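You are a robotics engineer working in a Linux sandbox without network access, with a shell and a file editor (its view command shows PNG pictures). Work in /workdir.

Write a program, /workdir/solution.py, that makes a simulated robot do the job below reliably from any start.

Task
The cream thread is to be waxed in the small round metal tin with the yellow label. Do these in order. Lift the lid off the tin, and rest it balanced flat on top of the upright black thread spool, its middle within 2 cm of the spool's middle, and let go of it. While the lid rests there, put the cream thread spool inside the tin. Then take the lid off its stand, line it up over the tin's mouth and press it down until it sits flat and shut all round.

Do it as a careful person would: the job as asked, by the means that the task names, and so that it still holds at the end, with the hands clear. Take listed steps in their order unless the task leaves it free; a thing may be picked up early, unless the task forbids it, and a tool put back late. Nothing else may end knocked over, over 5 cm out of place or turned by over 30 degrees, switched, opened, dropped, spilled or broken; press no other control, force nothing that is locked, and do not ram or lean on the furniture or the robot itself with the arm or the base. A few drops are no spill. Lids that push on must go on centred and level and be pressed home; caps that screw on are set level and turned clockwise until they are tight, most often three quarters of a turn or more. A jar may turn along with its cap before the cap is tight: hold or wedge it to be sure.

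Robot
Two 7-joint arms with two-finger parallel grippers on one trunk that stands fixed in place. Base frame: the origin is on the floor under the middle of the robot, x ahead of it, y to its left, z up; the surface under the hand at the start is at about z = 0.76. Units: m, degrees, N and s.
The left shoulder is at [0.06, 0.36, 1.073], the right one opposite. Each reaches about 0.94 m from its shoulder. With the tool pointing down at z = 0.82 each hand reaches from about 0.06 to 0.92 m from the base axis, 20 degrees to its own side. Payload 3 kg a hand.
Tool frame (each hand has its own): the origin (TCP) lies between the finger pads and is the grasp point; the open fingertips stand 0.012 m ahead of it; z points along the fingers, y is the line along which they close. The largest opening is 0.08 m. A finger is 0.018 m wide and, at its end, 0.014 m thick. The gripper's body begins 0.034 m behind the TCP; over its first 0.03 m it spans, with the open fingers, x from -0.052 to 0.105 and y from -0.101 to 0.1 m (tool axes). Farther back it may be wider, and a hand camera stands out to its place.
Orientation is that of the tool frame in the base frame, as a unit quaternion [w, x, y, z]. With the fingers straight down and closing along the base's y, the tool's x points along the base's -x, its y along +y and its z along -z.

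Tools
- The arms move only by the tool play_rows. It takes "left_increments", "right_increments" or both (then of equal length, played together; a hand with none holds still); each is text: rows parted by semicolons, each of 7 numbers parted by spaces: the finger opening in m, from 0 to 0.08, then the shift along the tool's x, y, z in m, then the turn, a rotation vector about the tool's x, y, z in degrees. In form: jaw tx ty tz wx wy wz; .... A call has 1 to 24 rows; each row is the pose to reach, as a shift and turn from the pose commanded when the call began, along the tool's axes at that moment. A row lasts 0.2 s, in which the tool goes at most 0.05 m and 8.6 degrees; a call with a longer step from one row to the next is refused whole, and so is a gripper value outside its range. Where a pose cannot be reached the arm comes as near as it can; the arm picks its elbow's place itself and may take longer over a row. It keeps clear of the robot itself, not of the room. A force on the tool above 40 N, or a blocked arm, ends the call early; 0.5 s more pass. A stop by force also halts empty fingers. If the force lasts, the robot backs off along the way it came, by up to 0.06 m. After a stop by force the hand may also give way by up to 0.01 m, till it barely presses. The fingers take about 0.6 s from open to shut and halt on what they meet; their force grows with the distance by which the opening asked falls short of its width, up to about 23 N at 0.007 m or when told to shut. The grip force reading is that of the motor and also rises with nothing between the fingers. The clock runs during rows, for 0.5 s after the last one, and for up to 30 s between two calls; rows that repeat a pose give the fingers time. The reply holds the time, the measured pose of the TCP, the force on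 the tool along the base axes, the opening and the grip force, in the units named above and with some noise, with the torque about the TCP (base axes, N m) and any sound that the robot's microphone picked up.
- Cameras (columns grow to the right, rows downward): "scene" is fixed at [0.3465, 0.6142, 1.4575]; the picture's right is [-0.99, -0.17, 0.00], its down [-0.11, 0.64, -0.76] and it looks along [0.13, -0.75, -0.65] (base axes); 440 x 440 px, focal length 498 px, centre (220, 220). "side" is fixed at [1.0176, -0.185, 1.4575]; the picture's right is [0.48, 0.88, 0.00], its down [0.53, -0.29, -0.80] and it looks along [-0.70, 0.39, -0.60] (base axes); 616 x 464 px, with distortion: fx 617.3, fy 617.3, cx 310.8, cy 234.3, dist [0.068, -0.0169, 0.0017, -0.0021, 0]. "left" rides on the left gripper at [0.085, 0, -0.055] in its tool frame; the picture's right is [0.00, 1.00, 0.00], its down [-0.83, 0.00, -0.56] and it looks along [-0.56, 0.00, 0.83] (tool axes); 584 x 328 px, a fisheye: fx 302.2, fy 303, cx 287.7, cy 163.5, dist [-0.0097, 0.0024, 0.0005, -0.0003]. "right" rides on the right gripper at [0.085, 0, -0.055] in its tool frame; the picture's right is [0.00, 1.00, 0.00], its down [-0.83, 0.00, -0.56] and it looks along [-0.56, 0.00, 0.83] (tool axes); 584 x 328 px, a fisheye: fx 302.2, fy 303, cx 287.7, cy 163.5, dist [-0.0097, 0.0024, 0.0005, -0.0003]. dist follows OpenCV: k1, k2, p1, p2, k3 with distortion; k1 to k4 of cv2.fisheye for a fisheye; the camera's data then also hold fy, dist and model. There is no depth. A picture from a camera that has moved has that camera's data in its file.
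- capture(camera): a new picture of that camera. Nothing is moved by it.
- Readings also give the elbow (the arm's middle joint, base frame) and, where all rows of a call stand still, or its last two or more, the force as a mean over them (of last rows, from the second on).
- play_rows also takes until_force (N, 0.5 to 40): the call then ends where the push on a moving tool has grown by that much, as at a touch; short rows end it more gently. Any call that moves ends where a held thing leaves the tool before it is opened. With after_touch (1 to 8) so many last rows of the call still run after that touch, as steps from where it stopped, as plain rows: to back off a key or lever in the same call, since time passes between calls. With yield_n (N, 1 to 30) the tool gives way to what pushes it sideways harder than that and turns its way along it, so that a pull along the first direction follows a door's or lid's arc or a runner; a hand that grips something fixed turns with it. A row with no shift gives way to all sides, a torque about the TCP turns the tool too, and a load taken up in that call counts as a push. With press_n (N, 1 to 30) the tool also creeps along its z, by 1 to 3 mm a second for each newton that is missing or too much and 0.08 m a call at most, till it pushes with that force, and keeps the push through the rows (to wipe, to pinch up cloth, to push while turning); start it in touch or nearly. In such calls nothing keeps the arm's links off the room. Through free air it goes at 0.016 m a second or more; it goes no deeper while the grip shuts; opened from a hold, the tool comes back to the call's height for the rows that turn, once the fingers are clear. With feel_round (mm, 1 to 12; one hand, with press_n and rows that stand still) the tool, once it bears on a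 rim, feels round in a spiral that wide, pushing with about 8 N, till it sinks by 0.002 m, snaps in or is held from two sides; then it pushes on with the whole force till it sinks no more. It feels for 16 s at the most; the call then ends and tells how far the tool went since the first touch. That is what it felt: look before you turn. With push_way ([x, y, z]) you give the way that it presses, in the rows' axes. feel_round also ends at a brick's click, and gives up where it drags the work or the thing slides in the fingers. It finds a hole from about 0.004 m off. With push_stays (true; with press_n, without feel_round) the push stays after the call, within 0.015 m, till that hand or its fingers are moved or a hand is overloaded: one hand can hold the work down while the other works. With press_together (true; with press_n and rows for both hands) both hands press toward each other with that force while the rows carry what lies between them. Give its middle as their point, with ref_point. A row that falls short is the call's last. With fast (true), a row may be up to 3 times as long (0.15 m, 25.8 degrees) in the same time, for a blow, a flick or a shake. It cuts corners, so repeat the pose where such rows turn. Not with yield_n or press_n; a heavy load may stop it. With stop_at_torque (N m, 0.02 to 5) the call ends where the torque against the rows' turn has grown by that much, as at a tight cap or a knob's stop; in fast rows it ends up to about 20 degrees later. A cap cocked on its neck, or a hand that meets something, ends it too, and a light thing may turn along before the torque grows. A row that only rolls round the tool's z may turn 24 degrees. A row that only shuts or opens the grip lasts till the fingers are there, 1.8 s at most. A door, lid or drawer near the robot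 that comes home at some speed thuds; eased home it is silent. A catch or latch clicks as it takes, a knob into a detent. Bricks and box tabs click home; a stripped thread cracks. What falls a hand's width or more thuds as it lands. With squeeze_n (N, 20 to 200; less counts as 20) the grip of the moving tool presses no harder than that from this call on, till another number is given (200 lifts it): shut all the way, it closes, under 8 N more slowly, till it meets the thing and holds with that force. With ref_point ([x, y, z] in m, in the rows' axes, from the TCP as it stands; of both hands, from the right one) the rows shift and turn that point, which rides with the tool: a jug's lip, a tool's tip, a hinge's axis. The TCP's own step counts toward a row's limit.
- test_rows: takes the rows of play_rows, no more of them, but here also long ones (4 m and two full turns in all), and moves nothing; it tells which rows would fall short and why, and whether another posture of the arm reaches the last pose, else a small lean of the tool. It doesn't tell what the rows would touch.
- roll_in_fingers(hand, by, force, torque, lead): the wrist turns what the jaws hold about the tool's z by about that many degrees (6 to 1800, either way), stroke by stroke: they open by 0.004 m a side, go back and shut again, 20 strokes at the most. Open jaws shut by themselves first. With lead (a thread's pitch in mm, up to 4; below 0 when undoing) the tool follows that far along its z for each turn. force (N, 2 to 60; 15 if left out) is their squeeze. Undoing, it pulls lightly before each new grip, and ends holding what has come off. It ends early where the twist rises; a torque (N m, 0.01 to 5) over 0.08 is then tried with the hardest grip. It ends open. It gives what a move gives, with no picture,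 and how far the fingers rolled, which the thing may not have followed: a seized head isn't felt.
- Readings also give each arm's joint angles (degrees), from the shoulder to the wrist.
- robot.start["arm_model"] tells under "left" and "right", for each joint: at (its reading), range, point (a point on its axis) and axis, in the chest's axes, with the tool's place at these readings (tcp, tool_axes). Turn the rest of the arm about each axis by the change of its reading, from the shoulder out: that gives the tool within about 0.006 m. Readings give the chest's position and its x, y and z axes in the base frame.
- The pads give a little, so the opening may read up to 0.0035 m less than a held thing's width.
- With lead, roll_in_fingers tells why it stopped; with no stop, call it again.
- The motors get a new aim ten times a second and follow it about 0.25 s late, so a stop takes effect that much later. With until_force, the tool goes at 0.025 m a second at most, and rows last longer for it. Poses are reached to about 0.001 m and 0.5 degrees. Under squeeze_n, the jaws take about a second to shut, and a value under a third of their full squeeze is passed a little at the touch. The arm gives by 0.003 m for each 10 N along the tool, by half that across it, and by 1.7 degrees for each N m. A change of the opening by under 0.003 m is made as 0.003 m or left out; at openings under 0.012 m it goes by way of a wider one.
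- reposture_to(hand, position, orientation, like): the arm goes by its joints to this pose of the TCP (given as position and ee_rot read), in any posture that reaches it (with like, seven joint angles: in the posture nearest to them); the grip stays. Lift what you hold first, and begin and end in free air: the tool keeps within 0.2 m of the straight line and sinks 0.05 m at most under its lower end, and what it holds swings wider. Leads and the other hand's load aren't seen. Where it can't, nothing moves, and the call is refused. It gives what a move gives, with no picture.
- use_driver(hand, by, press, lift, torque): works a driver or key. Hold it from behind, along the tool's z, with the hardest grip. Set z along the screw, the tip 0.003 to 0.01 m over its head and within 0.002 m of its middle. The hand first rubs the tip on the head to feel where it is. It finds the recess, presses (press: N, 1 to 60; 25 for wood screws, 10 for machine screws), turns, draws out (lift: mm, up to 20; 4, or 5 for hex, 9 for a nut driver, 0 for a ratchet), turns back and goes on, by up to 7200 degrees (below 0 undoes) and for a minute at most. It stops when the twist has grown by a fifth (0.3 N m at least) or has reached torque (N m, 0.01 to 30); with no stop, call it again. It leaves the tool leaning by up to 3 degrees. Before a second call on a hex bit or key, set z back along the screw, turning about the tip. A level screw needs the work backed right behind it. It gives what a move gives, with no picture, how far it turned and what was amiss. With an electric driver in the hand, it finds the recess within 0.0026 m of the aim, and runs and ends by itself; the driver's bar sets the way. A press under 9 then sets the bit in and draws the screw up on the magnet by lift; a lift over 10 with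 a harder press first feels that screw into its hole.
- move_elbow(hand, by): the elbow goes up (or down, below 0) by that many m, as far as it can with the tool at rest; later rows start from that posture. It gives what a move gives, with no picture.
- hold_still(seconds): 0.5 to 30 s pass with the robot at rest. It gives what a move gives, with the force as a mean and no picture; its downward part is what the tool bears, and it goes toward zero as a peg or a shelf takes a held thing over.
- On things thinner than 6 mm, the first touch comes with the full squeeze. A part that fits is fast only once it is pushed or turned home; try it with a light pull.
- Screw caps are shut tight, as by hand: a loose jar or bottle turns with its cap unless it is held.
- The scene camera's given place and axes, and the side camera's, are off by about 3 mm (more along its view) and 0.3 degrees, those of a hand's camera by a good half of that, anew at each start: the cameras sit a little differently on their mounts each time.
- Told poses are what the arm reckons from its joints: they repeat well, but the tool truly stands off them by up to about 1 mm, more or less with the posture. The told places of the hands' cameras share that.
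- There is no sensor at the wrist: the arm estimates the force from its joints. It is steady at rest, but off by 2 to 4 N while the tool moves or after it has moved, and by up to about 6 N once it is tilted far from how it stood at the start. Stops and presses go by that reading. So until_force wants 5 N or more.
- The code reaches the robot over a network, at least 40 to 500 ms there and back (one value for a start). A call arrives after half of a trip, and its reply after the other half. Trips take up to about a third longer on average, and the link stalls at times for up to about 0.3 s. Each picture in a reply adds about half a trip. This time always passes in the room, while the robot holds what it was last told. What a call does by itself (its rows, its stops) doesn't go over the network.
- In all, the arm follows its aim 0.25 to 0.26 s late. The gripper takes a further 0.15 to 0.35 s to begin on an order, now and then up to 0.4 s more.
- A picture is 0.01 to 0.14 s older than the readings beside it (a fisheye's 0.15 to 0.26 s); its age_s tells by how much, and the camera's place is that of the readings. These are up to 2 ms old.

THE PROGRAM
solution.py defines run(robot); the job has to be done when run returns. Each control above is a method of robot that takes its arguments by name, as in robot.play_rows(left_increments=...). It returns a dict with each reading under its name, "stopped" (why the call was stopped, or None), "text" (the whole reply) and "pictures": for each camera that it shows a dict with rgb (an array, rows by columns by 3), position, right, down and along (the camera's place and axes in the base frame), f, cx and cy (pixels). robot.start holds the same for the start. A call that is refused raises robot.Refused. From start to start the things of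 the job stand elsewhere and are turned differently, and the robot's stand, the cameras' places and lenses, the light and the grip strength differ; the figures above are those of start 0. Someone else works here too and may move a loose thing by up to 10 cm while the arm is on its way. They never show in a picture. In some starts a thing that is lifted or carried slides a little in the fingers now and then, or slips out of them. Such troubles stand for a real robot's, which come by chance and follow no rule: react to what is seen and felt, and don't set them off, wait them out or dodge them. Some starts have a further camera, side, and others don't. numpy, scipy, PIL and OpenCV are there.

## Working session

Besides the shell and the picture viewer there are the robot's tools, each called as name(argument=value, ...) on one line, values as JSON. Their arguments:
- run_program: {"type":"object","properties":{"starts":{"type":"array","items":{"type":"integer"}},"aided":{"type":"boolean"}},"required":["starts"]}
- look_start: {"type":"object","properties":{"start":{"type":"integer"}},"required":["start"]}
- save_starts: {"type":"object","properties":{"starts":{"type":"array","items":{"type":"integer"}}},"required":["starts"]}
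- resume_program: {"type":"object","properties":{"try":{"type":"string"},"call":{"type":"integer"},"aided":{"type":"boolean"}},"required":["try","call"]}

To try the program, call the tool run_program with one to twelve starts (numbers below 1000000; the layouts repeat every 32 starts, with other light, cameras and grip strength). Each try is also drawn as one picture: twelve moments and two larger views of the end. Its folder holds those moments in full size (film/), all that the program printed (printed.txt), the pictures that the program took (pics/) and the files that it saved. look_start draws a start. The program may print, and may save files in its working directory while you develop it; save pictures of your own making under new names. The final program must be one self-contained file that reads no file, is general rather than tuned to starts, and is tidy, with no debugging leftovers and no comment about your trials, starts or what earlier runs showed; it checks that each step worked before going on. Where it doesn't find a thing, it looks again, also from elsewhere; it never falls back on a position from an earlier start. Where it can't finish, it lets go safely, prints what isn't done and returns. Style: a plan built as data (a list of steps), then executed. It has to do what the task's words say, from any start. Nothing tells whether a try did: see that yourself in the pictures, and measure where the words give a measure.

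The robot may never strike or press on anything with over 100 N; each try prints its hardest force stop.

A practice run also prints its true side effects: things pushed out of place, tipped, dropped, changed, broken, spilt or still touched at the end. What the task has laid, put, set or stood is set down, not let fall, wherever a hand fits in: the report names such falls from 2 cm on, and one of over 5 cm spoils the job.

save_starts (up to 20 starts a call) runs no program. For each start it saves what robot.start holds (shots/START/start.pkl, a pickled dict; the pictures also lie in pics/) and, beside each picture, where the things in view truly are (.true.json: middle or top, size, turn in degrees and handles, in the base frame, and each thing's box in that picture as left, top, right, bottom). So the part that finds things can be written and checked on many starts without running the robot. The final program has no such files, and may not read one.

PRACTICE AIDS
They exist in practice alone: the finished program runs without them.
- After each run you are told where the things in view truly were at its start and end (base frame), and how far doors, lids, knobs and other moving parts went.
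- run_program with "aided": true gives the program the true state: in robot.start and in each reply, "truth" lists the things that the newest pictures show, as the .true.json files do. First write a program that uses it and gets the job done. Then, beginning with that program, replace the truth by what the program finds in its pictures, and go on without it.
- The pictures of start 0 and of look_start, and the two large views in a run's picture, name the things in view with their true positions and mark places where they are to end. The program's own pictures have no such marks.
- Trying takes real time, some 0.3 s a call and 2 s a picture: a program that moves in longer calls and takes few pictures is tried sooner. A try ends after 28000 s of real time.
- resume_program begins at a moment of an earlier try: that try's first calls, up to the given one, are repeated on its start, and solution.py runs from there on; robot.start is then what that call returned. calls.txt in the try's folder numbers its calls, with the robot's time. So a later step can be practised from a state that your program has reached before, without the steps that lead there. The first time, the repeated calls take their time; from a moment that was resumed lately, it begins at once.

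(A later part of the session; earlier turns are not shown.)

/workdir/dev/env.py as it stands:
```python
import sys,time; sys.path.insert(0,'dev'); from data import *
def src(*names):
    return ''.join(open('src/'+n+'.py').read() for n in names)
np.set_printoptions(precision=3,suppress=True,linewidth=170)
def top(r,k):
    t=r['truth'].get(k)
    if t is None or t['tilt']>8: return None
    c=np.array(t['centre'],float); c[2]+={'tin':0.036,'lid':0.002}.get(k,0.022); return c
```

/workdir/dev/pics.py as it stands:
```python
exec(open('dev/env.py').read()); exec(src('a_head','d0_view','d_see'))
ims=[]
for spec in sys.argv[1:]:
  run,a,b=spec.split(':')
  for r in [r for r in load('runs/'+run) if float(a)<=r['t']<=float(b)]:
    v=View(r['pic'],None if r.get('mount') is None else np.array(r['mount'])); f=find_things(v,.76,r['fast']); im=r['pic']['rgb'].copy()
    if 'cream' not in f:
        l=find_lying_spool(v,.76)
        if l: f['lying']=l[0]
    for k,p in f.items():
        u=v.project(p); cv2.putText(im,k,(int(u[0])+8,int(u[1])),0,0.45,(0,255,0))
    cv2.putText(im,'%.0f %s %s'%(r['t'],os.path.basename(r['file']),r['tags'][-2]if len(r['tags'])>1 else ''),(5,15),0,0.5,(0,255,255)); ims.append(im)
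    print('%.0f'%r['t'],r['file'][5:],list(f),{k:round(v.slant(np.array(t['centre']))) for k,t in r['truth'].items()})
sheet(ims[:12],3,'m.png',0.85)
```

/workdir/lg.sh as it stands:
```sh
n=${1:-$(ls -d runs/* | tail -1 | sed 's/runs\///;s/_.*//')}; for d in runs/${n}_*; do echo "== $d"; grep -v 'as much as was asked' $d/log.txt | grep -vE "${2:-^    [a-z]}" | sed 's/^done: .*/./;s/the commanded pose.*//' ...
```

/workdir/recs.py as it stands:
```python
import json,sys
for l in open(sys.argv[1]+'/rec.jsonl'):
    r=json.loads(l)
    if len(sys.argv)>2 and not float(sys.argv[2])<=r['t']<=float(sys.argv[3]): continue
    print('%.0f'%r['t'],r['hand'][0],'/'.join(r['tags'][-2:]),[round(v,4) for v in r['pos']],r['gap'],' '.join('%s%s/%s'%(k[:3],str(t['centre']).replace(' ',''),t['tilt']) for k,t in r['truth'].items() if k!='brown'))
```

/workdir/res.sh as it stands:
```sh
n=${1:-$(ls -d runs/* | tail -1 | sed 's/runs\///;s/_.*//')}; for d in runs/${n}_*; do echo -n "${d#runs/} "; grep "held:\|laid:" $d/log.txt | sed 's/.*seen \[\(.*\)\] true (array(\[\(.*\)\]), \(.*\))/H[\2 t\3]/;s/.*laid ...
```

run_program(starts=[37,38,10,7,19,46,47,48,65,66], aided=true)

```text
start 37: the program ran to its end; ended at 381 s after 237 calls; force stops 0; side effects: none; picture: runs/035_start37/film.png
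truly, at the start (base frame, m): small wax polish tin middle [0.419, -0.105, 0.795], turned -47.0 degrees; lid middle [0.419, -0.105, 0.833], turned -47.0 degrees; thread spool middle [0.368, 0.053, 0.781], turned -98.0 degrees; thread spool middle [0.409, -0.239, 0.781], turned -76.0 degrees; vice jaw middle [0.57, -0.418, 0.815], slid to 0.0 (shut 0.0, open 0.012); vice screw middle [0.57, -0.497, 0.812], turned to 0.0 degrees (shut 0.0, open 1440.0); tin scrap dish middle [0.53, -0.27, 0.772], turned -90.0 degrees; waste quill stub middle [0.548, -0.262, 0.766], turned -69.0 degrees; wooden stirring stick middle [0.645, -0.315, 0.761], turned -98.0 degrees; sanding block middle [0.655, -0.21, 0.776], turned -80.0 degrees; sanding disc middle [0.782, -0.35, 0.835], turned to 0.0 degrees (shut 0.0, open 360.0); white goose feather middle [0.63, 0.054, 0.77], turned -1.0 degrees; white soaking dish middle [0.545, -0.13, 0.78], turned -90.0 degrees; barred tail feather middle [0.634, 0.013, 0.77], turned 0.0 degrees; long feather tray middle [0.63, 0.015, 0.77], turned -90.0 degrees; barred wing feather middle [0.619, 0.236, 0.764], turned -21.0 degrees
truly, at the end (base frame, m): small wax polish tin middle [0.393, -0.094, 0.795], turned -47.0 degrees; lid middle [0.393, -0.094, 0.833], turned -54.0 degrees; thread spool middle [0.368, 0.053, 0.781], turned -98.0 degrees; thread spool middle [0.39, -0.086, 0.778], turned 90.0 degrees; vice screw middle [0.57, -0.497, 0.812], turned to 0.0 degrees (shut 0.0, open 1440.0); vice jaw middle [0.57, -0.418, 0.815], slid to 0.0 (shut 0.0, open 0.012); pencil middle [0.575, 0.625, 0.764], turned 3.0 degrees; dark grey feather middle [0.532, 0.34, 0.763], turned 65.0 degrees; thick quill rail middle [0.581, 0.385, 0.762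], turned -112.0 degrees; thread spool middle [0.34, 0.25, 0.781], turned -90.0 degrees; pointed clear quill tube middle [0.64, 0.418, 0.762], turned -92.0 degrees; small spotted feather middle [0.61, 0.375, 0.763], turned 6.0 degrees; waste quill stub middle [0.537, -0.278, 0.766], turned -81.0 degrees; tin scrap dish middle [0.532, -0.271, 0.772], turned -90.0 degrees; curved long quill middle [0.65, 0.391, 0.762], turned -4.0 degrees; straight long quill middle [0.63, 0.352, 0.763], turned 2.0 degrees
truly, parts that move: vice jaw slides from 0 (shut) to 12 (open) mm: 0 at the start, 0 to 0 on the way, 0 at the end; vice screw turns from 0 (shut) to 1440 (open) degrees: 0 at the start, 0 to 0 on the way, 0 at the end; sanding disc turns from 0 (shut) to 360 (open) degrees: 0 at the start, 0 to 0 on the way, 0 at the end

start 38: the program ran to its end; ended at 312 s after 255 calls; force stops 0; side effects: none; picture: runs/035_start38/film.png
truly, at the start (base frame, m): small wax polish tin middle [0.412, 0.071, 0.795], turned -17.0 degrees; lid middle [0.412, 0.071, 0.833], turned -17.0 degrees; thread spool middle [0.372, 0.26, 0.781], turned -115.0 degrees; thread spool middle [0.36, -0.078, 0.781], turned 108.0 degrees; tin scrap dish middle [0.53, -0.17, 0.772], turned -90.0 degrees; waste quill stub middle [0.524, -0.162, 0.766], turned -93.0 degrees; waste quill stub middle [0.548, -0.162, 0.766], turned -69.0 degrees; white soaking dish middle [0.545, -0.03, 0.78], turned -90.0 degrees; waste quill stub middle [0.536, -0.178, 0.766], turned -81.0 degrees; sanding block middle [0.655, -0.11, 0.776], turned -80.0 degrees; vice jaw middle [0.57, -0.318, 0.815], slid to 0.0 (shut 0.0, open 0.012); thread spool middle [0.34, 0.35, 0.781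], turned -90.0 degrees; wooden stirring stick middle [0.645, -0.215, 0.761], turned -98.0 degrees; art brush middle [0.67, 0.02, 0.765], turned -2.0 degrees; black-tipped feather middle [0.638, 0.074, 0.769], turned 1.0 degrees; vice screw middle [0.57, -0.397, 0.812], turned to 0.0 degrees (shut 0.0, open 1440.0)
truly, at the end (base frame, m): small wax polish tin middle [0.385, 0.07, 0.795], turned -11.0 degrees; lid middle [0.385, 0.07, 0.833], turned -11.0 degrees; thread spool middle [0.353, 0.305, 0.781], turned -112.0 degrees; thread spool middle [0.385, 0.07, 0.785], turned 108.0 degrees; thread spool middle [0.34, 0.351, 0.781], turned -90.0 degrees; vice screw middle [0.57, -0.397, 0.812], turned to 0.0 degrees (shut 0.0, open 1440.0); dark grey feather middle [0.533, 0.44, 0.763], turned 65.0 degrees; thick quill rail middle [0.581, 0.485, 0.762], turned -112.0 degrees; vice jaw middle [0.57, -0.318, 0.815], slid to 0.0 (shut 0.0, open 0.012); small spotted feather middle [0.61, 0.475, 0.763], turned 6.0 degrees; straight long quill middle [0.63, 0.452, 0.763], turned 2.0 degrees; pointed clear quill tube middle [0.64, 0.518, 0.762], turned -92.0 degrees; pencil middle [0.575, 0.725, 0.764], turned 3.0 degrees; curved long quill middle [0.65, 0.491, 0.762], turned -4.0 degrees; short quill rail middle [0.657, 0.43, 0.762], turned -92.0 degrees; feather wisp middle [0.638, 0.376, 0.761], turned 65.0 degrees
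truly, parts that move: vice jaw slides from 0 (shut) to 12 (open) mm: 0 at the start, 0 to 0 on the way, 0 at the end; vice screw turns from 0 (shut) to 1440 (open) degrees: 0 at the start, 0 to 0 on the way, 0 at the end

start 10: the program ran to its end; ended at 768 s after 465 calls; force stops 0; side effects: wax tin/cap was dropped, not set down; picture: runs/035_start10/film.png
truly, at the start (base frame, m): small wax polish tin middle [0.309, -0.057, 0.795], turned -169.0 degrees; lid middle [0.309, -0.057, 0.833], turned -169.0 degrees; thread spool middle [0.357, 0.161, 0.781], turned 100.0 degrees; thread spool middle [0.397, -0.01, 0.781], turned 45.0 degrees; vice jaw middle [0.57, -0.418, 0.815], slid to 0.0 (shut 0.0, open 0.012); tin scrap dish middle [0.53, -0.27, 0.772], turned -90.0 degrees; waste quill stub middle [0.548, -0.262, 0.766], turned -69.0 degrees; waste quill stub middle [0.536, -0.278, 0.766], turned -81.0 degrees; waste quill stub middle [0.524, -0.262, 0.766], turned -93.0 degrees; waste quill stub middle [0.512, -0.278, 0.766], turned -105.0 degrees; barred wing feather middle [0.619, 0.236, 0.764], turned -21.0 degrees; white goose feather middle [0.63, 0.054, 0.77], turned -1.0 degrees; speckled pheasant feather middle [0.641, 0.247, 0.763], turned -11.0 degrees; tan downy feather middle [0.645, 0.262, 0.764], turned -12.0 degrees; sanding block middle [0.655, -0.21, 0.776], turned -80.0 degrees; barred tail feather middle [0.634, 0.013, 0.77], turned 0.0 degrees
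truly, at the end (base frame, m): small wax polish tin middle [0.328, -0.056, 0.795], turned -170.0 degrees; lid middle [0.463, -0.06, 0.771], turned 7.0 degrees; thread spool middle [0.357, 0.161, 0.781], turned 100.0 degrees; thread spool middle [0.327, -0.057, 0.785], turned 15.0 degrees; vice screw middle [0.57, -0.497, 0.812], turned to 0.0 degrees (shut 0.0, open 1440.0); vice jaw middle [0.57, -0.418, 0.815], slid to 0.0 (shut 0.0, open 0.012); pencil middle [0.575, 0.625, 0.764], turned 3.0 degrees; dark grey feather middle [0.532, 0.34, 0.763], turned 65.0 degrees; plywood gluing jig middle [0.545, 0.735, 0.765], turned -90.0 degrees; thick quill rail middle [0.581, 0.385, 0.762], turned -112.0 degrees; thread spool middle [0.34, 0.25, 0.781], turned -90.0 degrees; pointed clear quill tube middle [0.64, 0.418, 0.762], turned -92.0 degrees; small spotted feather middle [0.61, 0.375, 0.763], turned 6.0 degrees; tin scrap dish middle [0.53, -0.27, 0.772], turned -90.0 degrees; curved long quill middle [0.65, 0.391, 0.762], turned -4.0 degrees; straight long quill middle [0.63, 0.352, 0.763], turned 2.0 degrees
truly, parts that move: vice jaw slides from 0 (shut) to 12 (open) mm: 0 at the start, 0 to 0 on the way, 0 at the end; vice screw turns from 0 (shut) to 1440 (open) degrees: 0 at the start, 0 to 0 on the way, 0 at the end; sanding disc turns from 0 (shut) to 360 (open) degrees: 0 at the start, 0 to 0 on the way, 0 at the end

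start 7: the program ran to its end; ended at 306 s after 212 calls; force stops 0; side effects: none; picture: runs/035_start7/film.png
truly, at the start (base frame, m): small wax polish tin middle [0.437, -0.074, 0.795], turned -6.0 degrees; lid middle [0.437, -0.074, 0.833], turned -6.0 degrees; thread spool middle [0.413, 0.157, 0.781], turned -46.0 degrees; thread spool middle [0.388, -0.264, 0.781], turned 2.0 degrees; vice jaw middle [0.57, -0.368, 0.815], slid to 0.0 (shut 0.0, open 0.012); vice screw middle [0.57, -0.447, 0.812], turned to 0.0 degrees (shut 0.0, open 1440.0); sanding disc middle [0.782, -0.3, 0.835], turned to 0.0 degrees (shut 0.0, open 360.0); wooden stirring stick middle [0.645, -0.265, 0.761], turned -98.0 degrees; waste quill stub middle [0.536, -0.228, 0.766], turned -81.0 degrees; tin scrap dish middle [0.53, -0.22, 0.772], turned -90.0 degrees; waste quill stub middle [0.548, -0.212, 0.766], turned -69.0 degrees; waste quill stub middle [0.512, -0.228, 0.766], turned -105.0 degrees; waste quill stub middle [0.524, -0.212, 0.766], turned -93.0 degrees; sanding block middle [0.655, -0.16, 0.776], turned -80.0 degrees; white goose feather middle [0.63, 0.104, 0.77], turned -1.0 degrees; barred wing feather middle [0.619, 0.286, 0.764], turned -21.0 degrees
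truly, at the end (base frame, m): small wax polish tin middle [0.434, -0.074, 0.795], turned -5.0 degrees; lid middle [0.434, -0.074, 0.833], turned -6.0 degrees; thread spool middle [0.413, 0.157, 0.781], turned -46.0 degrees; thread spool middle [0.434, -0.075, 0.785], turned 3.0 degrees; vice screw middle [0.57, -0.447, 0.812], turned to 0.0 degrees (shut 0.0, open 1440.0); vice jaw middle [0.57, -0.368, 0.815], slid to 0.0 (shut 0.0, open 0.012); dark grey feather middle [0.533, 0.39, 0.763], turned 65.0 degrees; thread spool middle [0.34, 0.3, 0.781], turned -90.0 degrees; thick quill rail middle [0.581, 0.435, 0.762], turned -112.0 degrees; pencil middle [0.575, 0.675, 0.764], turned 3.0 degrees; small spotted feather middle [0.61, 0.425, 0.763], turned 6.0 degrees; pointed clear quill tube middle [0.64, 0.468, 0.762], turned -92.0 degrees; straight long quill middle [0.63, 0.402, 0.763], turned 2.0 degrees; curved long quill middle [0.65, 0.441, 0.762], turned -4.0 degrees; plywood gluing jig middle [0.545, 0.785, 0.765], turned -90.0 degrees; thin clear quill tube middle [0.642, 0.399, 0.761], turned -54.0 degrees
truly, parts that move: vice jaw slides from 0 (shut) to 12 (open) mm: 0 at the start, 0 to 0 on the way, 0 at the end; vice screw turns from 0 (shut) to 1440 (open) degrees: 0 at the start, 0 to 0 on the way, 0 at the end; sanding disc turns from 0 (shut) to 360 (open) degrees: 0 at the start, 0 to 0 on the way, 0 at the end

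start 19: the program ran to its end; ended at 379 s after 327 calls; force stops 0; side effects: wax tin/cap was dropped, not set down; picture: runs/035_start19/film.png
truly, at the start (base frame, m): small wax polish tin middle [0.704, -0.08, 0.795], turned 155.0 degrees; lid middle [0.704, -0.08, 0.833], turned 155.0 degrees; thread spool middle [0.847, 0.085, 0.781], turned 163.0 degrees; thread spool middle [0.823, -0.131, 0.781], turned -143.0 degrees; thread spool middle [0.79, 0.25, 0.781], turned -90.0 degrees
truly, at the end (base frame, m): small wax polish tin middle [0.707, -0.077, 0.795], turned 154.0 degrees; lid middle [0.763, -0.003, 0.762], turned 145.0 degrees; thread spool middle [0.847, 0.085, 0.781], turned 163.0 degrees; thread spool middle [0.823, -0.131, 0.781], turned -143.0 degrees
truly, parts that move: vice jaw slides from 0 (shut) to 12 (open) mm: 0 at the start, 0 to 0 on the way, 0 at the end

start 46: the program ran to its end; ended at 263 s after 212 calls; force stops 0; side effects: none; picture: runs/035_start46/film.png
truly, at the start (base frame, m): small wax polish tin middle [0.438, -0.073, 0.795], turned -48.0 degrees; lid middle [0.438, -0.073, 0.833], turned -48.0 degrees; thread spool middle [0.453, 0.267, 0.781], turned 114.0 degrees; thread spool middle [0.453, -0.219, 0.781], turned -94.0 degrees; vice jaw middle [0.62, -0.368, 0.815], slid to 0.0 (shut 0.0, open 0.012); vice screw middle [0.62, -0.447, 0.812], turned to 0.0 degrees (shut 0.0, open 1440.0); waste quill stub middle [0.562, -0.228, 0.766], turned -105.0 degrees; tin scrap dish middle [0.58, -0.22, 0.772], turned -90.0 degrees; waste quill stub middle [0.586, -0.228, 0.766], turned -81.0 degrees; waste quill stub middle [0.574, -0.212, 0.766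], turned -93.0 degrees; waste quill stub middle [0.598, -0.212, 0.766], turned -69.0 degrees; wooden stirring stick middle [0.695, -0.265, 0.761], turned -98.0 degrees; sanding block middle [0.705, -0.16, 0.776], turned -80.0 degrees; sanding disc middle [0.832, -0.3, 0.835], turned to 0.0 degrees (shut 0.0, open 360.0); thread spool middle [0.39, 0.3, 0.781], turned -90.0 degrees; white soaking dish middle [0.595, -0.08, 0.78], turned -90.0 degrees
truly, at the end (base frame, m): small wax polish tin middle [0.438, -0.073, 0.795], turned -49.0 degrees; lid middle [0.438, -0.073, 0.833], turned -49.0 degrees; thread spool middle [0.453, 0.267, 0.781], turned 114.0 degrees; thread spool middle [0.438, -0.08, 0.785], turned -95.0 degrees; vice screw middle [0.62, -0.447, 0.812], turned to 0.0 degrees (shut 0.0, open 1440.0); thread spool middle [0.39, 0.3, 0.781], turned -90.0 degrees; vice jaw middle [0.62, -0.368, 0.815], slid to 0.0 (shut 0.0, open 0.012); dark grey feather middle [0.582, 0.39, 0.763], turned 65.0 degrees; thick quill rail middle [0.631, 0.435, 0.762], turned -112.0 degrees; pencil middle [0.625, 0.675, 0.764], turned 3.0 degrees; small spotted feather middle [0.66, 0.425, 0.763], turned 6.0 degrees; pointed clear quill tube middle [0.69, 0.468, 0.762], turned -92.0 degrees
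truly, parts that move: vice jaw slides from 0 (shut) to 12 (open) mm: 0 at the start, 0 to 0 on the way, 0 at the end; vice screw turns from 0 (shut) to 1440 (open) degrees: 0 at the start, 0 to 0 on the way, 0 at the end; sanding disc turns from 0 (shut) to 360 (open) degrees: 0 at the start, 0 to 0 on the way, 0 at the end

start 47: the program ran to its end; ended at 310 s after 221 calls; force stops 0; side effects: none; picture: runs/035_start47/film.png
truly, at the start (base frame, m): small wax polish tin middle [0.659, -0.178, 0.795], turned 31.0 degrees; lid middle [0.659, -0.178, 0.833], turned 31.0 degrees; thread spool middle [0.805, 0.276, 0.781], turned 41.0 degrees; thread spool middle [0.778, -0.007, 0.781], turned 6.0 degrees; thread spool middle [0.69, 0.35, 0.781], turned -90.0 degrees
truly, at the end (base frame, m): small wax polish tin middle [0.66, -0.178, 0.795], turned 30.0 degrees; lid middle [0.66, -0.178, 0.833], turned 31.0 degrees; thread spool middle [0.805, 0.276, 0.781], turned 41.0 degrees; thread spool middle [0.659, -0.178, 0.785], turned 51.0 degrees
truly, parts that move: vice jaw slides from 0 (shut) to 12 (open) mm: 0 at the start, 0 to 0 on the way, 0 at the end; vice screw turns from 0 (shut) to 1440 (open) degrees: 0 at the start, 0 to 0 on the way, 0 at the end

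start 48: the program ran to its end; ended at 311 s after 198 calls; force stops 0; side effects: none; picture: runs/035_start48/film.png
truly, at the start (base frame, m): small wax polish tin middle [0.553, -0.175, 0.795], turned -176.0 degrees; lid middle [0.553, -0.175, 0.833], turned -176.0 degrees; thread spool middle [0.573, 0.181, 0.781], turned 31.0 degrees; thread spool middle [0.63, -0.161, 0.781], turned -117.0 degrees; vice jaw middle [0.77, -0.368, 0.815], slid to 0.0 (shut 0.0, open 0.012); vice screw middle [0.77, -0.447, 0.812], turned to 0.0 degrees (shut 0.0, open 1440.0); tin scrap dish middle [0.73, -0.22, 0.772], turned -90.0 degrees; waste quill stub middle [0.736, -0.228, 0.766], turned -81.0 degrees; waste quill stub middle [0.748, -0.212, 0.766], turned -69.0 degrees; thread spool middle [0.54, 0.3, 0.781], turned -90.0 degrees; white soaking dish middle [0.745, -0.08, 0.78], turned -90.0 degrees; long feather tray middle [0.83, 0.065, 0.77], turned -90.0 degrees; barred tail feather middle [0.834, 0.063, 0.77], turned 0.0 degrees; white goose feather middle [0.83, 0.104, 0.77], turned -1.0 degrees; black-tipped feather middle [0.838, 0.024, 0.769], turned 1.0 degrees; wooden stirring stick middle [0.845, -0.265, 0.761], turned -98.0 degrees
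truly, at the end (base frame, m): small wax polish tin middle [0.554, -0.176, 0.795], turned -177.0 degrees; lid middle [0.554, -0.176, 0.833], turned -179.0 degrees; thread spool middle [0.573, 0.181, 0.781], turned 31.0 degrees; thread spool middle [0.554, -0.177, 0.785], turned -117.0 degrees; thread spool middle [0.54, 0.3, 0.781], turned -90.0 degrees
truly, parts that move: vice jaw slides from 0 (shut) to 12 (open) mm: 0 at the start, 0 to 0 on the way, 0 at the end; vice screw turns from 0 (shut) to 1440 (open) degrees: 0 at the start, 0 to 0 on the way, 0 at the end

start 65: the program ran to its end; ended at 387 s after 268 calls; force stops 0; side effects: wax tin/cap was dropped, not set down; picture: runs/035_start65/film.png
truly, at the start (base frame, m): small wax polish tin middle [0.38, -0.211, 0.795], turned -99.0 degrees; lid middle [0.38, -0.211, 0.833], turned -99.0 degrees; thread spool middle [0.357, 0.024, 0.781], turned 55.0 degrees; thread spool middle [0.45, -0.117, 0.781], turned 77.0 degrees; vice jaw middle [0.57, -0.418, 0.815], slid to 0.0 (shut 0.0, open 0.012); vice screw middle [0.57, -0.497, 0.812], turned to 0.0 degrees (shut 0.0, open 1440.0); waste quill stub middle [0.536, -0.278, 0.766], turned -81.0 degrees; tin scrap dish middle [0.53, -0.27, 0.772], turned -90.0 degrees; lamp shade middle [0.862, 0.113, 1.183], turned to -0.0 degrees (shut 0.0, open 50.0); waste quill stub middle [0.548, -0.262, 0.766], turned -69.0 degrees; wooden stirring stick middle [0.645, -0.315, 0.761], turned -98.0 degrees; sanding disc middle [0.782, -0.35, 0.835], turned to 0.0 degrees (shut 0.0, open 360.0); barred tail feather middle [0.634, 0.013, 0.77], turned 0.0 degrees; black-tipped feather middle [0.638, -0.026, 0.769], turned 1.0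 degrees; white soaking dish middle [0.545, -0.13, 0.78], turned -90.0 degrees; long feather tray middle [0.63, 0.015, 0.77], turned -90.0 degrees
truly, at the end (base frame, m): small wax polish tin middle [0.366, -0.224, 0.795], turned -91.0 degrees; lid middle [0.282, -0.172, 0.762], turned -129.0 degrees; thread spool middle [0.357, 0.024, 0.781], turned 55.0 degrees; thread spool middle [0.45, -0.117, 0.781], turned 77.0 degrees; vice screw middle [0.57, -0.497, 0.812], turned to 0.0 degrees (shut 0.0, open 1440.0); vice jaw middle [0.57, -0.418, 0.815], slid to 0.0 (shut 0.0, open 0.012); quill shaving middle [0.5, 0.665, 0.76], turned -97.0 degrees; pencil middle [0.575, 0.625, 0.764], turned 3.0 degrees; dark grey feather middle [0.532, 0.34, 0.763], turned 65.0 degrees; thick quill rail middle [0.581, 0.385, 0.762], turned -112.0 degrees; plywood gluing jig middle [0.545, 0.735, 0.765], turned -90.0 degrees; thread spool middle [0.34, 0.25, 0.781], turned -90.0 degrees; pointed clear quill tube middle [0.64, 0.418, 0.762], turned -92.0 degrees; small spotted feather middle [0.61, 0.375, 0.763], turned 6.0 degrees; waste quill stub middle [0.536, -0.278, 0.766], turned -81.0 degrees; tin scrap dish middle [0.53, -0.27, 0.772], turned -90.0 degrees
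truly, parts that move: vice jaw slides from 0 (shut) to 12 (open) mm: 0 at the start, 0 to 0 on the way, 0 at the end; vice screw turns from 0 (shut) to 1440 (open) degrees: 0 at the start, 0 to 0 on the way, 0 at the end; lamp shade turns from 0 (shut) to 50 (open) degrees: -0 at the start, -0 to -0 on the way, -0 at the end; sanding disc turns from 0 (shut) to 360 (open) degrees: 0 at the start, 0 to 0 on the way, 0 at the end

start 66: the program ran to its end; ended at 262 s after 202 calls; force stops 0; side effects: none; picture: runs/035_start66/film.png
truly, at the start (base frame, m): small wax polish tin middle [0.277, -0.112, 0.795], turned -89.0 degrees; lid middle [0.277, -0.112, 0.833], turned -89.0 degrees; thread spool middle [0.451, 0.163, 0.781], turned 136.0 degrees; thread spool middle [0.382, -0.312, 0.781], turned 102.0 degrees; lamp shade middle [0.862, 0.113, 1.183], turned to -0.0 degrees (shut 0.0, open 50.0); vice jaw middle [0.57, -0.418, 0.815], slid to 0.0 (shut 0.0, open 0.012); barred tail feather middle [0.634, 0.013, 0.77], turned 0.0 degrees; white goose feather middle [0.63, 0.054, 0.77], turned -1.0 degrees; black-tipped feather middle [0.638, -0.026, 0.769], turned 1.0 degrees; long feather tray middle [0.63, 0.015, 0.77], turned -90.0 degrees; vice screw middle [0.57, -0.497, 0.812], turned to 0.0 degrees (shut 0.0, open 1440.0); waste quill stub middle [0.512, -0.278, 0.766], turned -105.0 degrees; tin scrap dish middle [0.53, -0.27, 0.772], turned -90.0 degrees; waste quill stub middle [0.536, -0.278, 0.766], turned -81.0 degrees; waste quill stub middle [0.524, -0.262, 0.766], turned -93.0 degrees; art brush middle [0.67, -0.08, 0.765], turned -2.0 degrees
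truly, at the end (base frame, m): small wax polish tin middle [0.276, -0.112, 0.795], turned -88.0 degrees; lid middle [0.276, -0.112, 0.833], turned -88.0 degrees; thread spool middle [0.451, 0.163, 0.781], turned 137.0 degrees; thread spool middle [0.277, -0.112, 0.785], turned 102.0 degrees; vice screw middle [0.57, -0.497, 0.812], turned to 0.0 degrees (shut 0.0, open 1440.0); vice jaw middle [0.57, -0.418, 0.815], slid to 0.0 (shut 0.0, open 0.012); pencil middle [0.575, 0.625, 0.764], turned 3.0 degrees; dark grey feather middle [0.532, 0.34, 0.763], turned 65.0 degrees; plywood gluing jig middle [0.545, 0.735, 0.765], turned -90.0 degrees; thick quill rail middle [0.581, 0.385, 0.762], turned -112.0 degrees; thread spool middle [0.34, 0.25, 0.781], turned -90.0 degrees; pointed clear quill tube middle [0.64, 0.418, 0.762], turned -92.0 degrees; waste quill stub middle [0.512, -0.278, 0.766], turned -105.0 degrees; small spotted feather middle [0.61, 0.375, 0.763], turned 6.0 degrees; waste quill stub middle [0.536, -0.278, 0.766], turned -81.0 degrees; tin scrap dish middle [0.53, -0.27, 0.772], turned -90.0 degrees
truly, parts that move: lamp shade turns from 0 (shut) to 50 (open) degrees: -0 at the start, -0 to -0 on the way, -0 at the end; vice jaw slides from 0 (shut) to 12 (open) mm: 0 at the start, 0 to 0 on the way, 0 at the end; vice screw turns from 0 (shut) to 1440 (open) degrees: 0 at the start, 0 to 0 on the way, 0 at the end; sanding disc turns from 0 (shut) to 360 (open) degrees: 0 at the start, 0 to 0 on the way, 0 at the end
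```

```bash
cd /workdir && sh lg.sh 035 | cut -c1-700; sh res.sh 035; for s in 37 38 65 10; do echo "== $s"; grep "slide_lid\|grip_lid\|pick_up" runs/035_start$s/trace.txt | sed 's/q \[.*\] F/F/' | cut -c1-150 | awk '/pick_up/{print; exit} {print}' | grep -v "land/" | head -12; done
```

```text
== runs/035_start10
. . rest the lid on the black spool: the lid is not in the grip . . STOP stopped in row 12 (right hand): the held thing left the tool; lay the lid on the tin: the lid has slipped out of the fingers lay the lid on the tin: not found: lid lay the lid on the tin: not found: lid lay the lid on the tin: not found: lid lay the lid on the tin: not found: lid lay the lid on the tin: not found: lid not done: lay the lid on the tin; press the lid shut; take the hands away 

== runs/035_start19
. . rest the lid on the black spool: the left hand fell short of its place rest the lid on the black spool: the left hand fell short of its place rest the lid on the black spool: the lid is not in the grip rest the lid on the black spool: the lid is no longer where it was rest the lid on the black spool: not found: lid rest the lid on the black spool: not found: lid not done: rest the lid on the black spool; put the cream spool in the tin; lay the lid on the tin; press the lid shut; take the hands away 

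== runs/035_start37
. . . STOP stopped in row 4 (left hand): the held thing left the tool; put the cream spool in the tin: the cream has slipped out of the fingers . . . . 

== runs/035_start38
. . . . . . . 

== runs/035_start46
. . . . . . . 

== runs/035_start47
. . . . . . . 

== runs/035_start48
. . . . . . . 

== runs/035_start65
. . rest the lid on the black spool: the lid is not in the grip rest the lid on the black spool: the lid is not in the grip rest the lid on the black spool: the lid is no longer where it was rest the lid on the black spool: reposture_to was refused: it found no way there; nothing moved rest the lid on the black spool: not found: lid rest the lid on the black spool: not found: lid not done: rest the lid on the black spool; put the cream spool in the tin; lay the lid on the tin; press the lid shut; take the hands away 

== runs/035_start66
. . . . . . . 

== runs/035_start7
. . . . . . . 

035_start10 H[-2.5, -0.2, 6.6 t0]
035_start19 
035_start37 H[0.4, 0.1, 6.4 t1]H[-0.6, 0. , 4.9 t0]L[-0.1 0.1][0. 0.]
035_start38 H[0.4, 1. , 6.6 t0]H[ 0.1, -0.3, 7.1 t0]H[ 0.4, -0.2, 10.2 t0]L[-0.1 -0.5][0. 0.]
035_start46 H[ 0.9, -0. , 6.1 t0]H[ 0.8, -0.2, 4.4 t0]L[ 0.3 -0.4][0. 0.]
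035_start47 H[3.5, 0.8, 8.3 t1]H[4.7, 0. , 5.1 t0]L[ 0.2 -0.6][0. 0.]
035_start48 H[1.6, 0.2, 6.6 t0]H[1.8, 0.5, 4.9 t0]L[-0. -0.2][ 0. -1.]
035_start65 
035_start66 H[-1.1, 0.9, 6.5 t0]H[-1.4, 0.1, 3.9 t0]L[ 0.1 -0.3][0. 1.]
035_start7 H[-1.3, -0.1, 6.6 t1]H[-1. , 0.3, 4.4 t0]L[ 0.5 -0.9][0. 0.]
== 37
155.2 l set_jaw/grip_lid [ 0.4191 -0.1056  0.8448] miss [0.9 0.2 0.2] 0.5 F [-0.  2. -0.] gap 0.0697 
156.2 l slide_lid/take_lid [ 0.4191 -0.1056  0.8468] miss [0.8 0.2 0.4] 0.5 F [-0.  0. -1.] gap 0.0697 
157.8 l slide_lid/take_lid [ 0.3931 -0.1056  0.8468] miss [ 0.8  0.2 -0. ] 0.5 F [ 1.  2. -1.] gap 0.0697 
160.0 l set_jaw/slide_lid [ 0.3931 -0.1056  0.8468] miss [ 0.7  0.1 -0. ] 0.5 F [ 0.  2. -1.] gap 0.0796 
166.8 l set_jaw/grip_lid [ 0.3928 -0.1056  0.8415] miss [ 1.   0.1 -0.1] 0.5 F [-1. -0. -0.] gap 0.0716 
168.7 l set_jaw/grip_lid [ 0.3928 -0.1056  0.8415] miss [ 1.   0.1 -0.1] 0.5 F [-1.  0. -0.] gap 0.0800 
173.3 l set_jaw/grip_lid [ 0.3931 -0.1056  0.8426] miss [ 0.8 -0.2  0.3] 0.4 F [-1.  0. -2.] gap 0.0716 
175.2 l set_jaw/grip_lid [ 0.3931 -0.1056  0.8426] miss [ 0.8 -0.2  0.3] 0.4 F [-1.  0. -2.] gap 0.0800 
184.8 l set_jaw/grip_lid [ 0.3926 -0.106   0.8434] miss [0.8 0.4 0.3] 0.4 F [ 1.  2. -2.] gap 0.0699 
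186.0 l pick_up/take_lid [ 0.3926 -0.106   0.8621] miss [ 0.2  0.8 -0.5] 0.4 F [-0.  1. -5.] gap 0.0699 
== 38
121.6 r set_jaw/grip_lid [0.4116 0.0714 0.8447] miss [ 0.3 -0.2  0.1] 0.2 F [-2. -1.  2.] gap 0.0690 
122.3 r slide_lid/take_lid [0.4116 0.0714 0.8467] miss [ 0.4 -0.1  0.5] 0.1 F [-2.  0.  1.] gap 0.0690 
123.5 r slide_lid/take_lid [0.3856 0.0714 0.8467] miss [ 0.2 -0.2 -0.1] 0.0 F [-0.  1.  0.] gap 0.0690 
125.3 r set_jaw/slide_lid [0.3856 0.0714 0.8467] miss [ 0.2 -0.2  0. ] 0.0 F [-1.  0.  0.] gap 0.0799 
130.2 r set_jaw/grip_lid [0.3856 0.0716 0.8413] miss [ 0.  -0.4  0.5] 0.0 F [-3.  0. -0.] gap 0.0714 
131.8 r set_jaw/grip_lid [0.3856 0.0716 0.8413] miss [ 0.  -0.4  0.5] 0.0 F [-2.  1. -0.] gap 0.0799 
136.6 r set_jaw/grip_lid [0.3856 0.0715 0.842 ] miss [ 0.2 -0.1  0.8] 0.1 F [-3. -3.  2.] gap 0.0704 
137.5 r pick_up/take_lid [0.3856 0.0715 0.862 ] miss [-0.5 -0.2  0.2] 0.1 F [-3.  0. -4.] gap 0.0704 
== 65
146.2 l set_jaw/grip_lid [ 0.3805 -0.211   0.8441] miss [0.1 0.8 0.3] 0.4 F [1. 0. 2.] gap 0.0690 
147.2 l slide_lid/take_lid [ 0.3805 -0.211   0.8461] miss [0.  0.8 0.5] 0.4 F [0. 0. 0.] gap 0.0690 
148.5 l slide_lid/take_lid [ 0.3545 -0.211   0.8461] miss [-0.4  0.6  0.6] 0.4 F [ 2.  0. -0.] gap 0.0690 
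150.5 l set_jaw/slide_lid [ 0.3545 -0.211   0.8461] miss [-0.4  0.6  0.5] 0.4 F [ 1.  0. -0.] gap 0.0800 
156.9 l set_jaw/grip_lid [ 0.3546 -0.2113  0.8407] miss [-0.5  0.9  0.6] 0.4 F [2. 1. 0.] gap 0.0705 
158.7 l set_jaw/grip_lid [ 0.3546 -0.2113  0.8407] miss [-0.5  0.9  0.6] 0.4 F [2. 1. 0.] gap 0.0800 
169.1 l set_jaw/grip_lid [ 0.3553 -0.2115  0.8412] miss [-0.4  0.7  0.8] 0.4 F [-1. -0.  0.] gap 0.0705 
171.1 l set_jaw/grip_lid [ 0.3553 -0.2115  0.8412] miss [-0.5  0.7  0.8] 0.4 F [-1. -0. -0.] gap 0.0800 
179.5 l set_jaw/grip_lid [ 0.3546 -0.2115  0.842 ] miss [-0.1  0.8  0.7] 0.5 F [-0.  0.  0.] gap 0.0705 
181.4 l set_jaw/grip_lid [ 0.3546 -0.2115  0.842 ] miss [-0.1  0.8  0.7] 0.5 F [-0. -0.  0.] gap 0.0800 
202.9 l set_jaw/grip_lid [ 0.3533 -0.2092  0.8438] miss [ 0.2 -0.5 -0.3] 0.4 F [ 1. -1.  1.] gap 0.0690 
203.8 l slide_lid/take_lid [ 0.3533 -0.2092  0.8458] miss [ 0.2 -0.5 -0.2] 0.4 F [ 1. -1.  0.] gap 0.0690 
== 10
188.2 r set_jaw/grip_lid [ 0.3057 -0.0556  0.8442] miss [-0.5  0.1 -0.2] 0.3 F [-0.  1.  3.] gap 0.0694 
189.4 r slide_lid/take_lid [ 0.3057 -0.0556  0.8462] miss [-0.7  0.2 -0.2] 0.3 F [-0.  0.  1.] gap 0.0694 
190.9 r slide_lid/take_lid [ 0.3317 -0.0556  0.8462] miss [0.  0.3 0. ] 0.3 F [-2.  0.  1.] gap 0.0705 
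192.9 r set_jaw/slide_lid [ 0.3317 -0.0556  0.8462] miss [0.  0.2 0. ] 0.3 F [-2.  1.  1.] gap 0.0800 
197.9 r set_jaw/grip_lid [ 0.3317 -0.0556  0.8412] miss [-0.2 -0.1  0. ] 0.3 F [-0.  1.  3.] gap 0.0705 
199.9 r set_jaw/grip_lid [ 0.3317 -0.0556  0.8412] miss [-0.2 -0.1  0. ] 0.3 F [-1.  1.  3.] gap 0.0800 
204.8 r set_jaw/grip_lid [ 0.3317 -0.0556  0.842 ] miss [-0.7 -0.3  0. ] 0.3 F [2. 0. 2.] gap 0.0705 
207.0 r set_jaw/grip_lid [ 0.3317 -0.0556  0.842 ] miss [-0.7 -0.3  0. ] 0.3 F [1. 0. 2.] gap 0.0800 
213.9 r set_jaw/grip_lid [ 0.3318 -0.0554  0.8425] miss [-0.4  0.2  0.2] 0.3 F [1. 2. 2.] gap 0.0705 
216.0 r set_jaw/grip_lid [ 0.3318 -0.0554  0.8425] miss [-0.4  0.2  0.2] 0.3 F [1. 2. 2.] gap 0.0800 
236.9 r set_jaw/grip_lid [ 0.3309 -0.0532  0.8442] miss [-0.6 -0.6 -0.1] 0.5 F [-1.  0.  3.] gap 0.0692 
238.0 r slide_lid/take_lid [ 0.3309 -0.0532  0.8462] miss [-0.5 -0.9 -0.2] 0.5 F [-1.  0.  2.] gap 0.0692 
```

```bash
cd /workdir
grep -v "look_for\|set_jaw" runs/035_start10/log.txt | sed -n '/done: put/,$p' | head -8 | cut -c1-150; grep "pick_up\| lay_lid" runs/035_start10/trace.txt | cut -c1-170 | tail -3; python recs.py runs/035_start10 360 420 | cut -c1-200 | head; python recs.py runs/035_start19 200 420 | cut -c1-200 | tail -1;  python recs.py runs/035_start65 200 420 | cut -c1-200 | tail -1; python dev/pics.py 035_start10:395:450
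```

```text
done: put the cream spool in the tin
    reach ('right', [((0, 0), 6), ((-90, 0), 38)], 't=311')
    sight r lid [0.3541 0.1617 0.8066] err [-0.9  0.7]
    sight r lid [0.3544 0.1617 0.8066] err [-0.6  0.7]
    STOP stopped in row 12 (right hand): the held thing left the tool; the commanded pose is now th
lay the lid on the tin: the lid has slipped out of the fingers
lay the lid on the tin: not found: lid
lay the lid on the tin: not found: lid
294.6 l pick_up/lower_spool [ 0.3975 -0.01    0.8921] miss [0.5 0.6 0.7] 0.1 q [ 40.   9.   8. 137.  -2.  34.  79.] F [2. 1. 0.] gap 0.0269 
337.9 r pick_up/take_lid [0.3544 0.1617 0.8615] miss [ 0.2  0.2 -0.3] 0.3 q [ 56.  26.   5. 117.  -4.  37.  63.] F [ 0.  1. -0.] gap 0.0696 
341.4 r lay_lid [ 0.3991 -0.092   0.8715] miss [-2.9 19.9 -2.3] 0.0 q [ 71.   5. -29. 148.   7.  27. 119.] F [0. 2. 0.] gap 0.0391 STOP
361 r take_lid/lay_lid [0.3816, 0.0472, 0.9997] 0.0 tin[0.328,-0.056,0.795]/0 lid[0.463,-0.06,0.771]/161 bla[0.357,0.161,0.781]/0 cre[0.327,-0.057,0.785]/0
372 l take_lid/lay_lid [0.3001, 0.0602, 1.0002] 0.0 tin[0.328,-0.056,0.795]/0 lid[0.463,-0.06,0.771]/161 bla[0.357,0.161,0.781]/0 cre[0.327,-0.057,0.785]/0
378 l take_lid/lay_lid [0.46, 0.0596, 1.0] 0.0 tin[0.328,-0.056,0.795]/0 lid[0.463,-0.06,0.771]/161 bla[0.357,0.161,0.781]/0 cre[0.327,-0.057,0.785]/0
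383 l take_lid/lay_lid [0.6198, 0.0602, 0.9999] 0.0 tin[0.328,-0.056,0.795]/0 lid[0.463,-0.06,0.771]/161 bla[0.357,0.161,0.781]/0 cre[0.327,-0.057,0.785]/0
393 r take_lid/lay_lid [0.3009, -0.0598, 0.9997] 0.0 tin[0.328,-0.056,0.795]/0 lid[0.463,-0.06,0.771]/161 bla[0.357,0.161,0.781]/0 cre[0.327,-0.057,0.785]/0
400 r take_lid/lay_lid [0.4598, -0.0598, 1.0001] 0.0 tin[0.328,-0.056,0.795]/0 lid[0.463,-0.06,0.771]/161 bla[0.357,0.161,0.781]/0 cre[0.327,-0.057,0.785]/0
405 r take_lid/lay_lid [0.6193, -0.0592, 1.0009] 0.0 tin[0.328,-0.056,0.795]/0 lid[0.463,-0.06,0.771]/161 bla[0.357,0.161,0.781]/0 cre[0.327,-0.057,0.785]/0
414 l take_lid/lay_lid [0.4599, 0.2999, 1.0003] 0.0 tin[0.328,-0.056,0.795]/0 lid[0.463,-0.06,0.771]/161 bla[0.357,0.161,0.781]/0 cre[0.327,-0.057,0.785]/0
377 r take_lid/rest_lid [0.6195, -0.2997, 1.0001] 0.0 tin[0.707,-0.077,0.795]/0 lid[0.763,-0.003,0.762]/180 bla[0.847,0.085,0.781]/0 cre[0.823,-0.131,0.781]/0
383 r take_lid/rest_lid [0.6198, -0.3002, 0.9998] 0.0 tin[0.366,-0.224,0.795]/0 lid[0.282,-0.172,0.762]/180 bla[0.357,0.024,0.781]/0 cre[0.45,-0.117,0.781]/0
400 035_start10/pics/274_right.png ['brown', 'black'] {'tin': 12, 'lid': 15, 'black': 38, 'cream': 12}
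405 035_start10/pics/279_right.png [] {'tin': 39, 'lid': 14, 'black': 46, 'cream': 38}
414 035_start10/pics/284_left.png ['black'] {'tin': 52, 'lid': 51, 'black': 26, 'cream': 52, 'brown': 13}
420 035_start10/pics/288_left.png [] {'tin': 58, 'lid': 52, 'black': 39, 'cream': 57}
429 035_start10/pics/294_right.png [] {'tin': 43, 'lid': 41, 'black': 58, 'cream': 42}
434 035_start10/pics/298_right.png [] {'tin': 52, 'lid': 42, 'black': 62, 'cream': 50}
440 035_start10/pics/302_right.png [] {'tin': 52, 'lid': 42, 'black': 62, 'cream': 50}
445 035_start10/pics/306_right.png [] {'tin': 46, 'lid': 42, 'black': 60, 'cream': 44}
```

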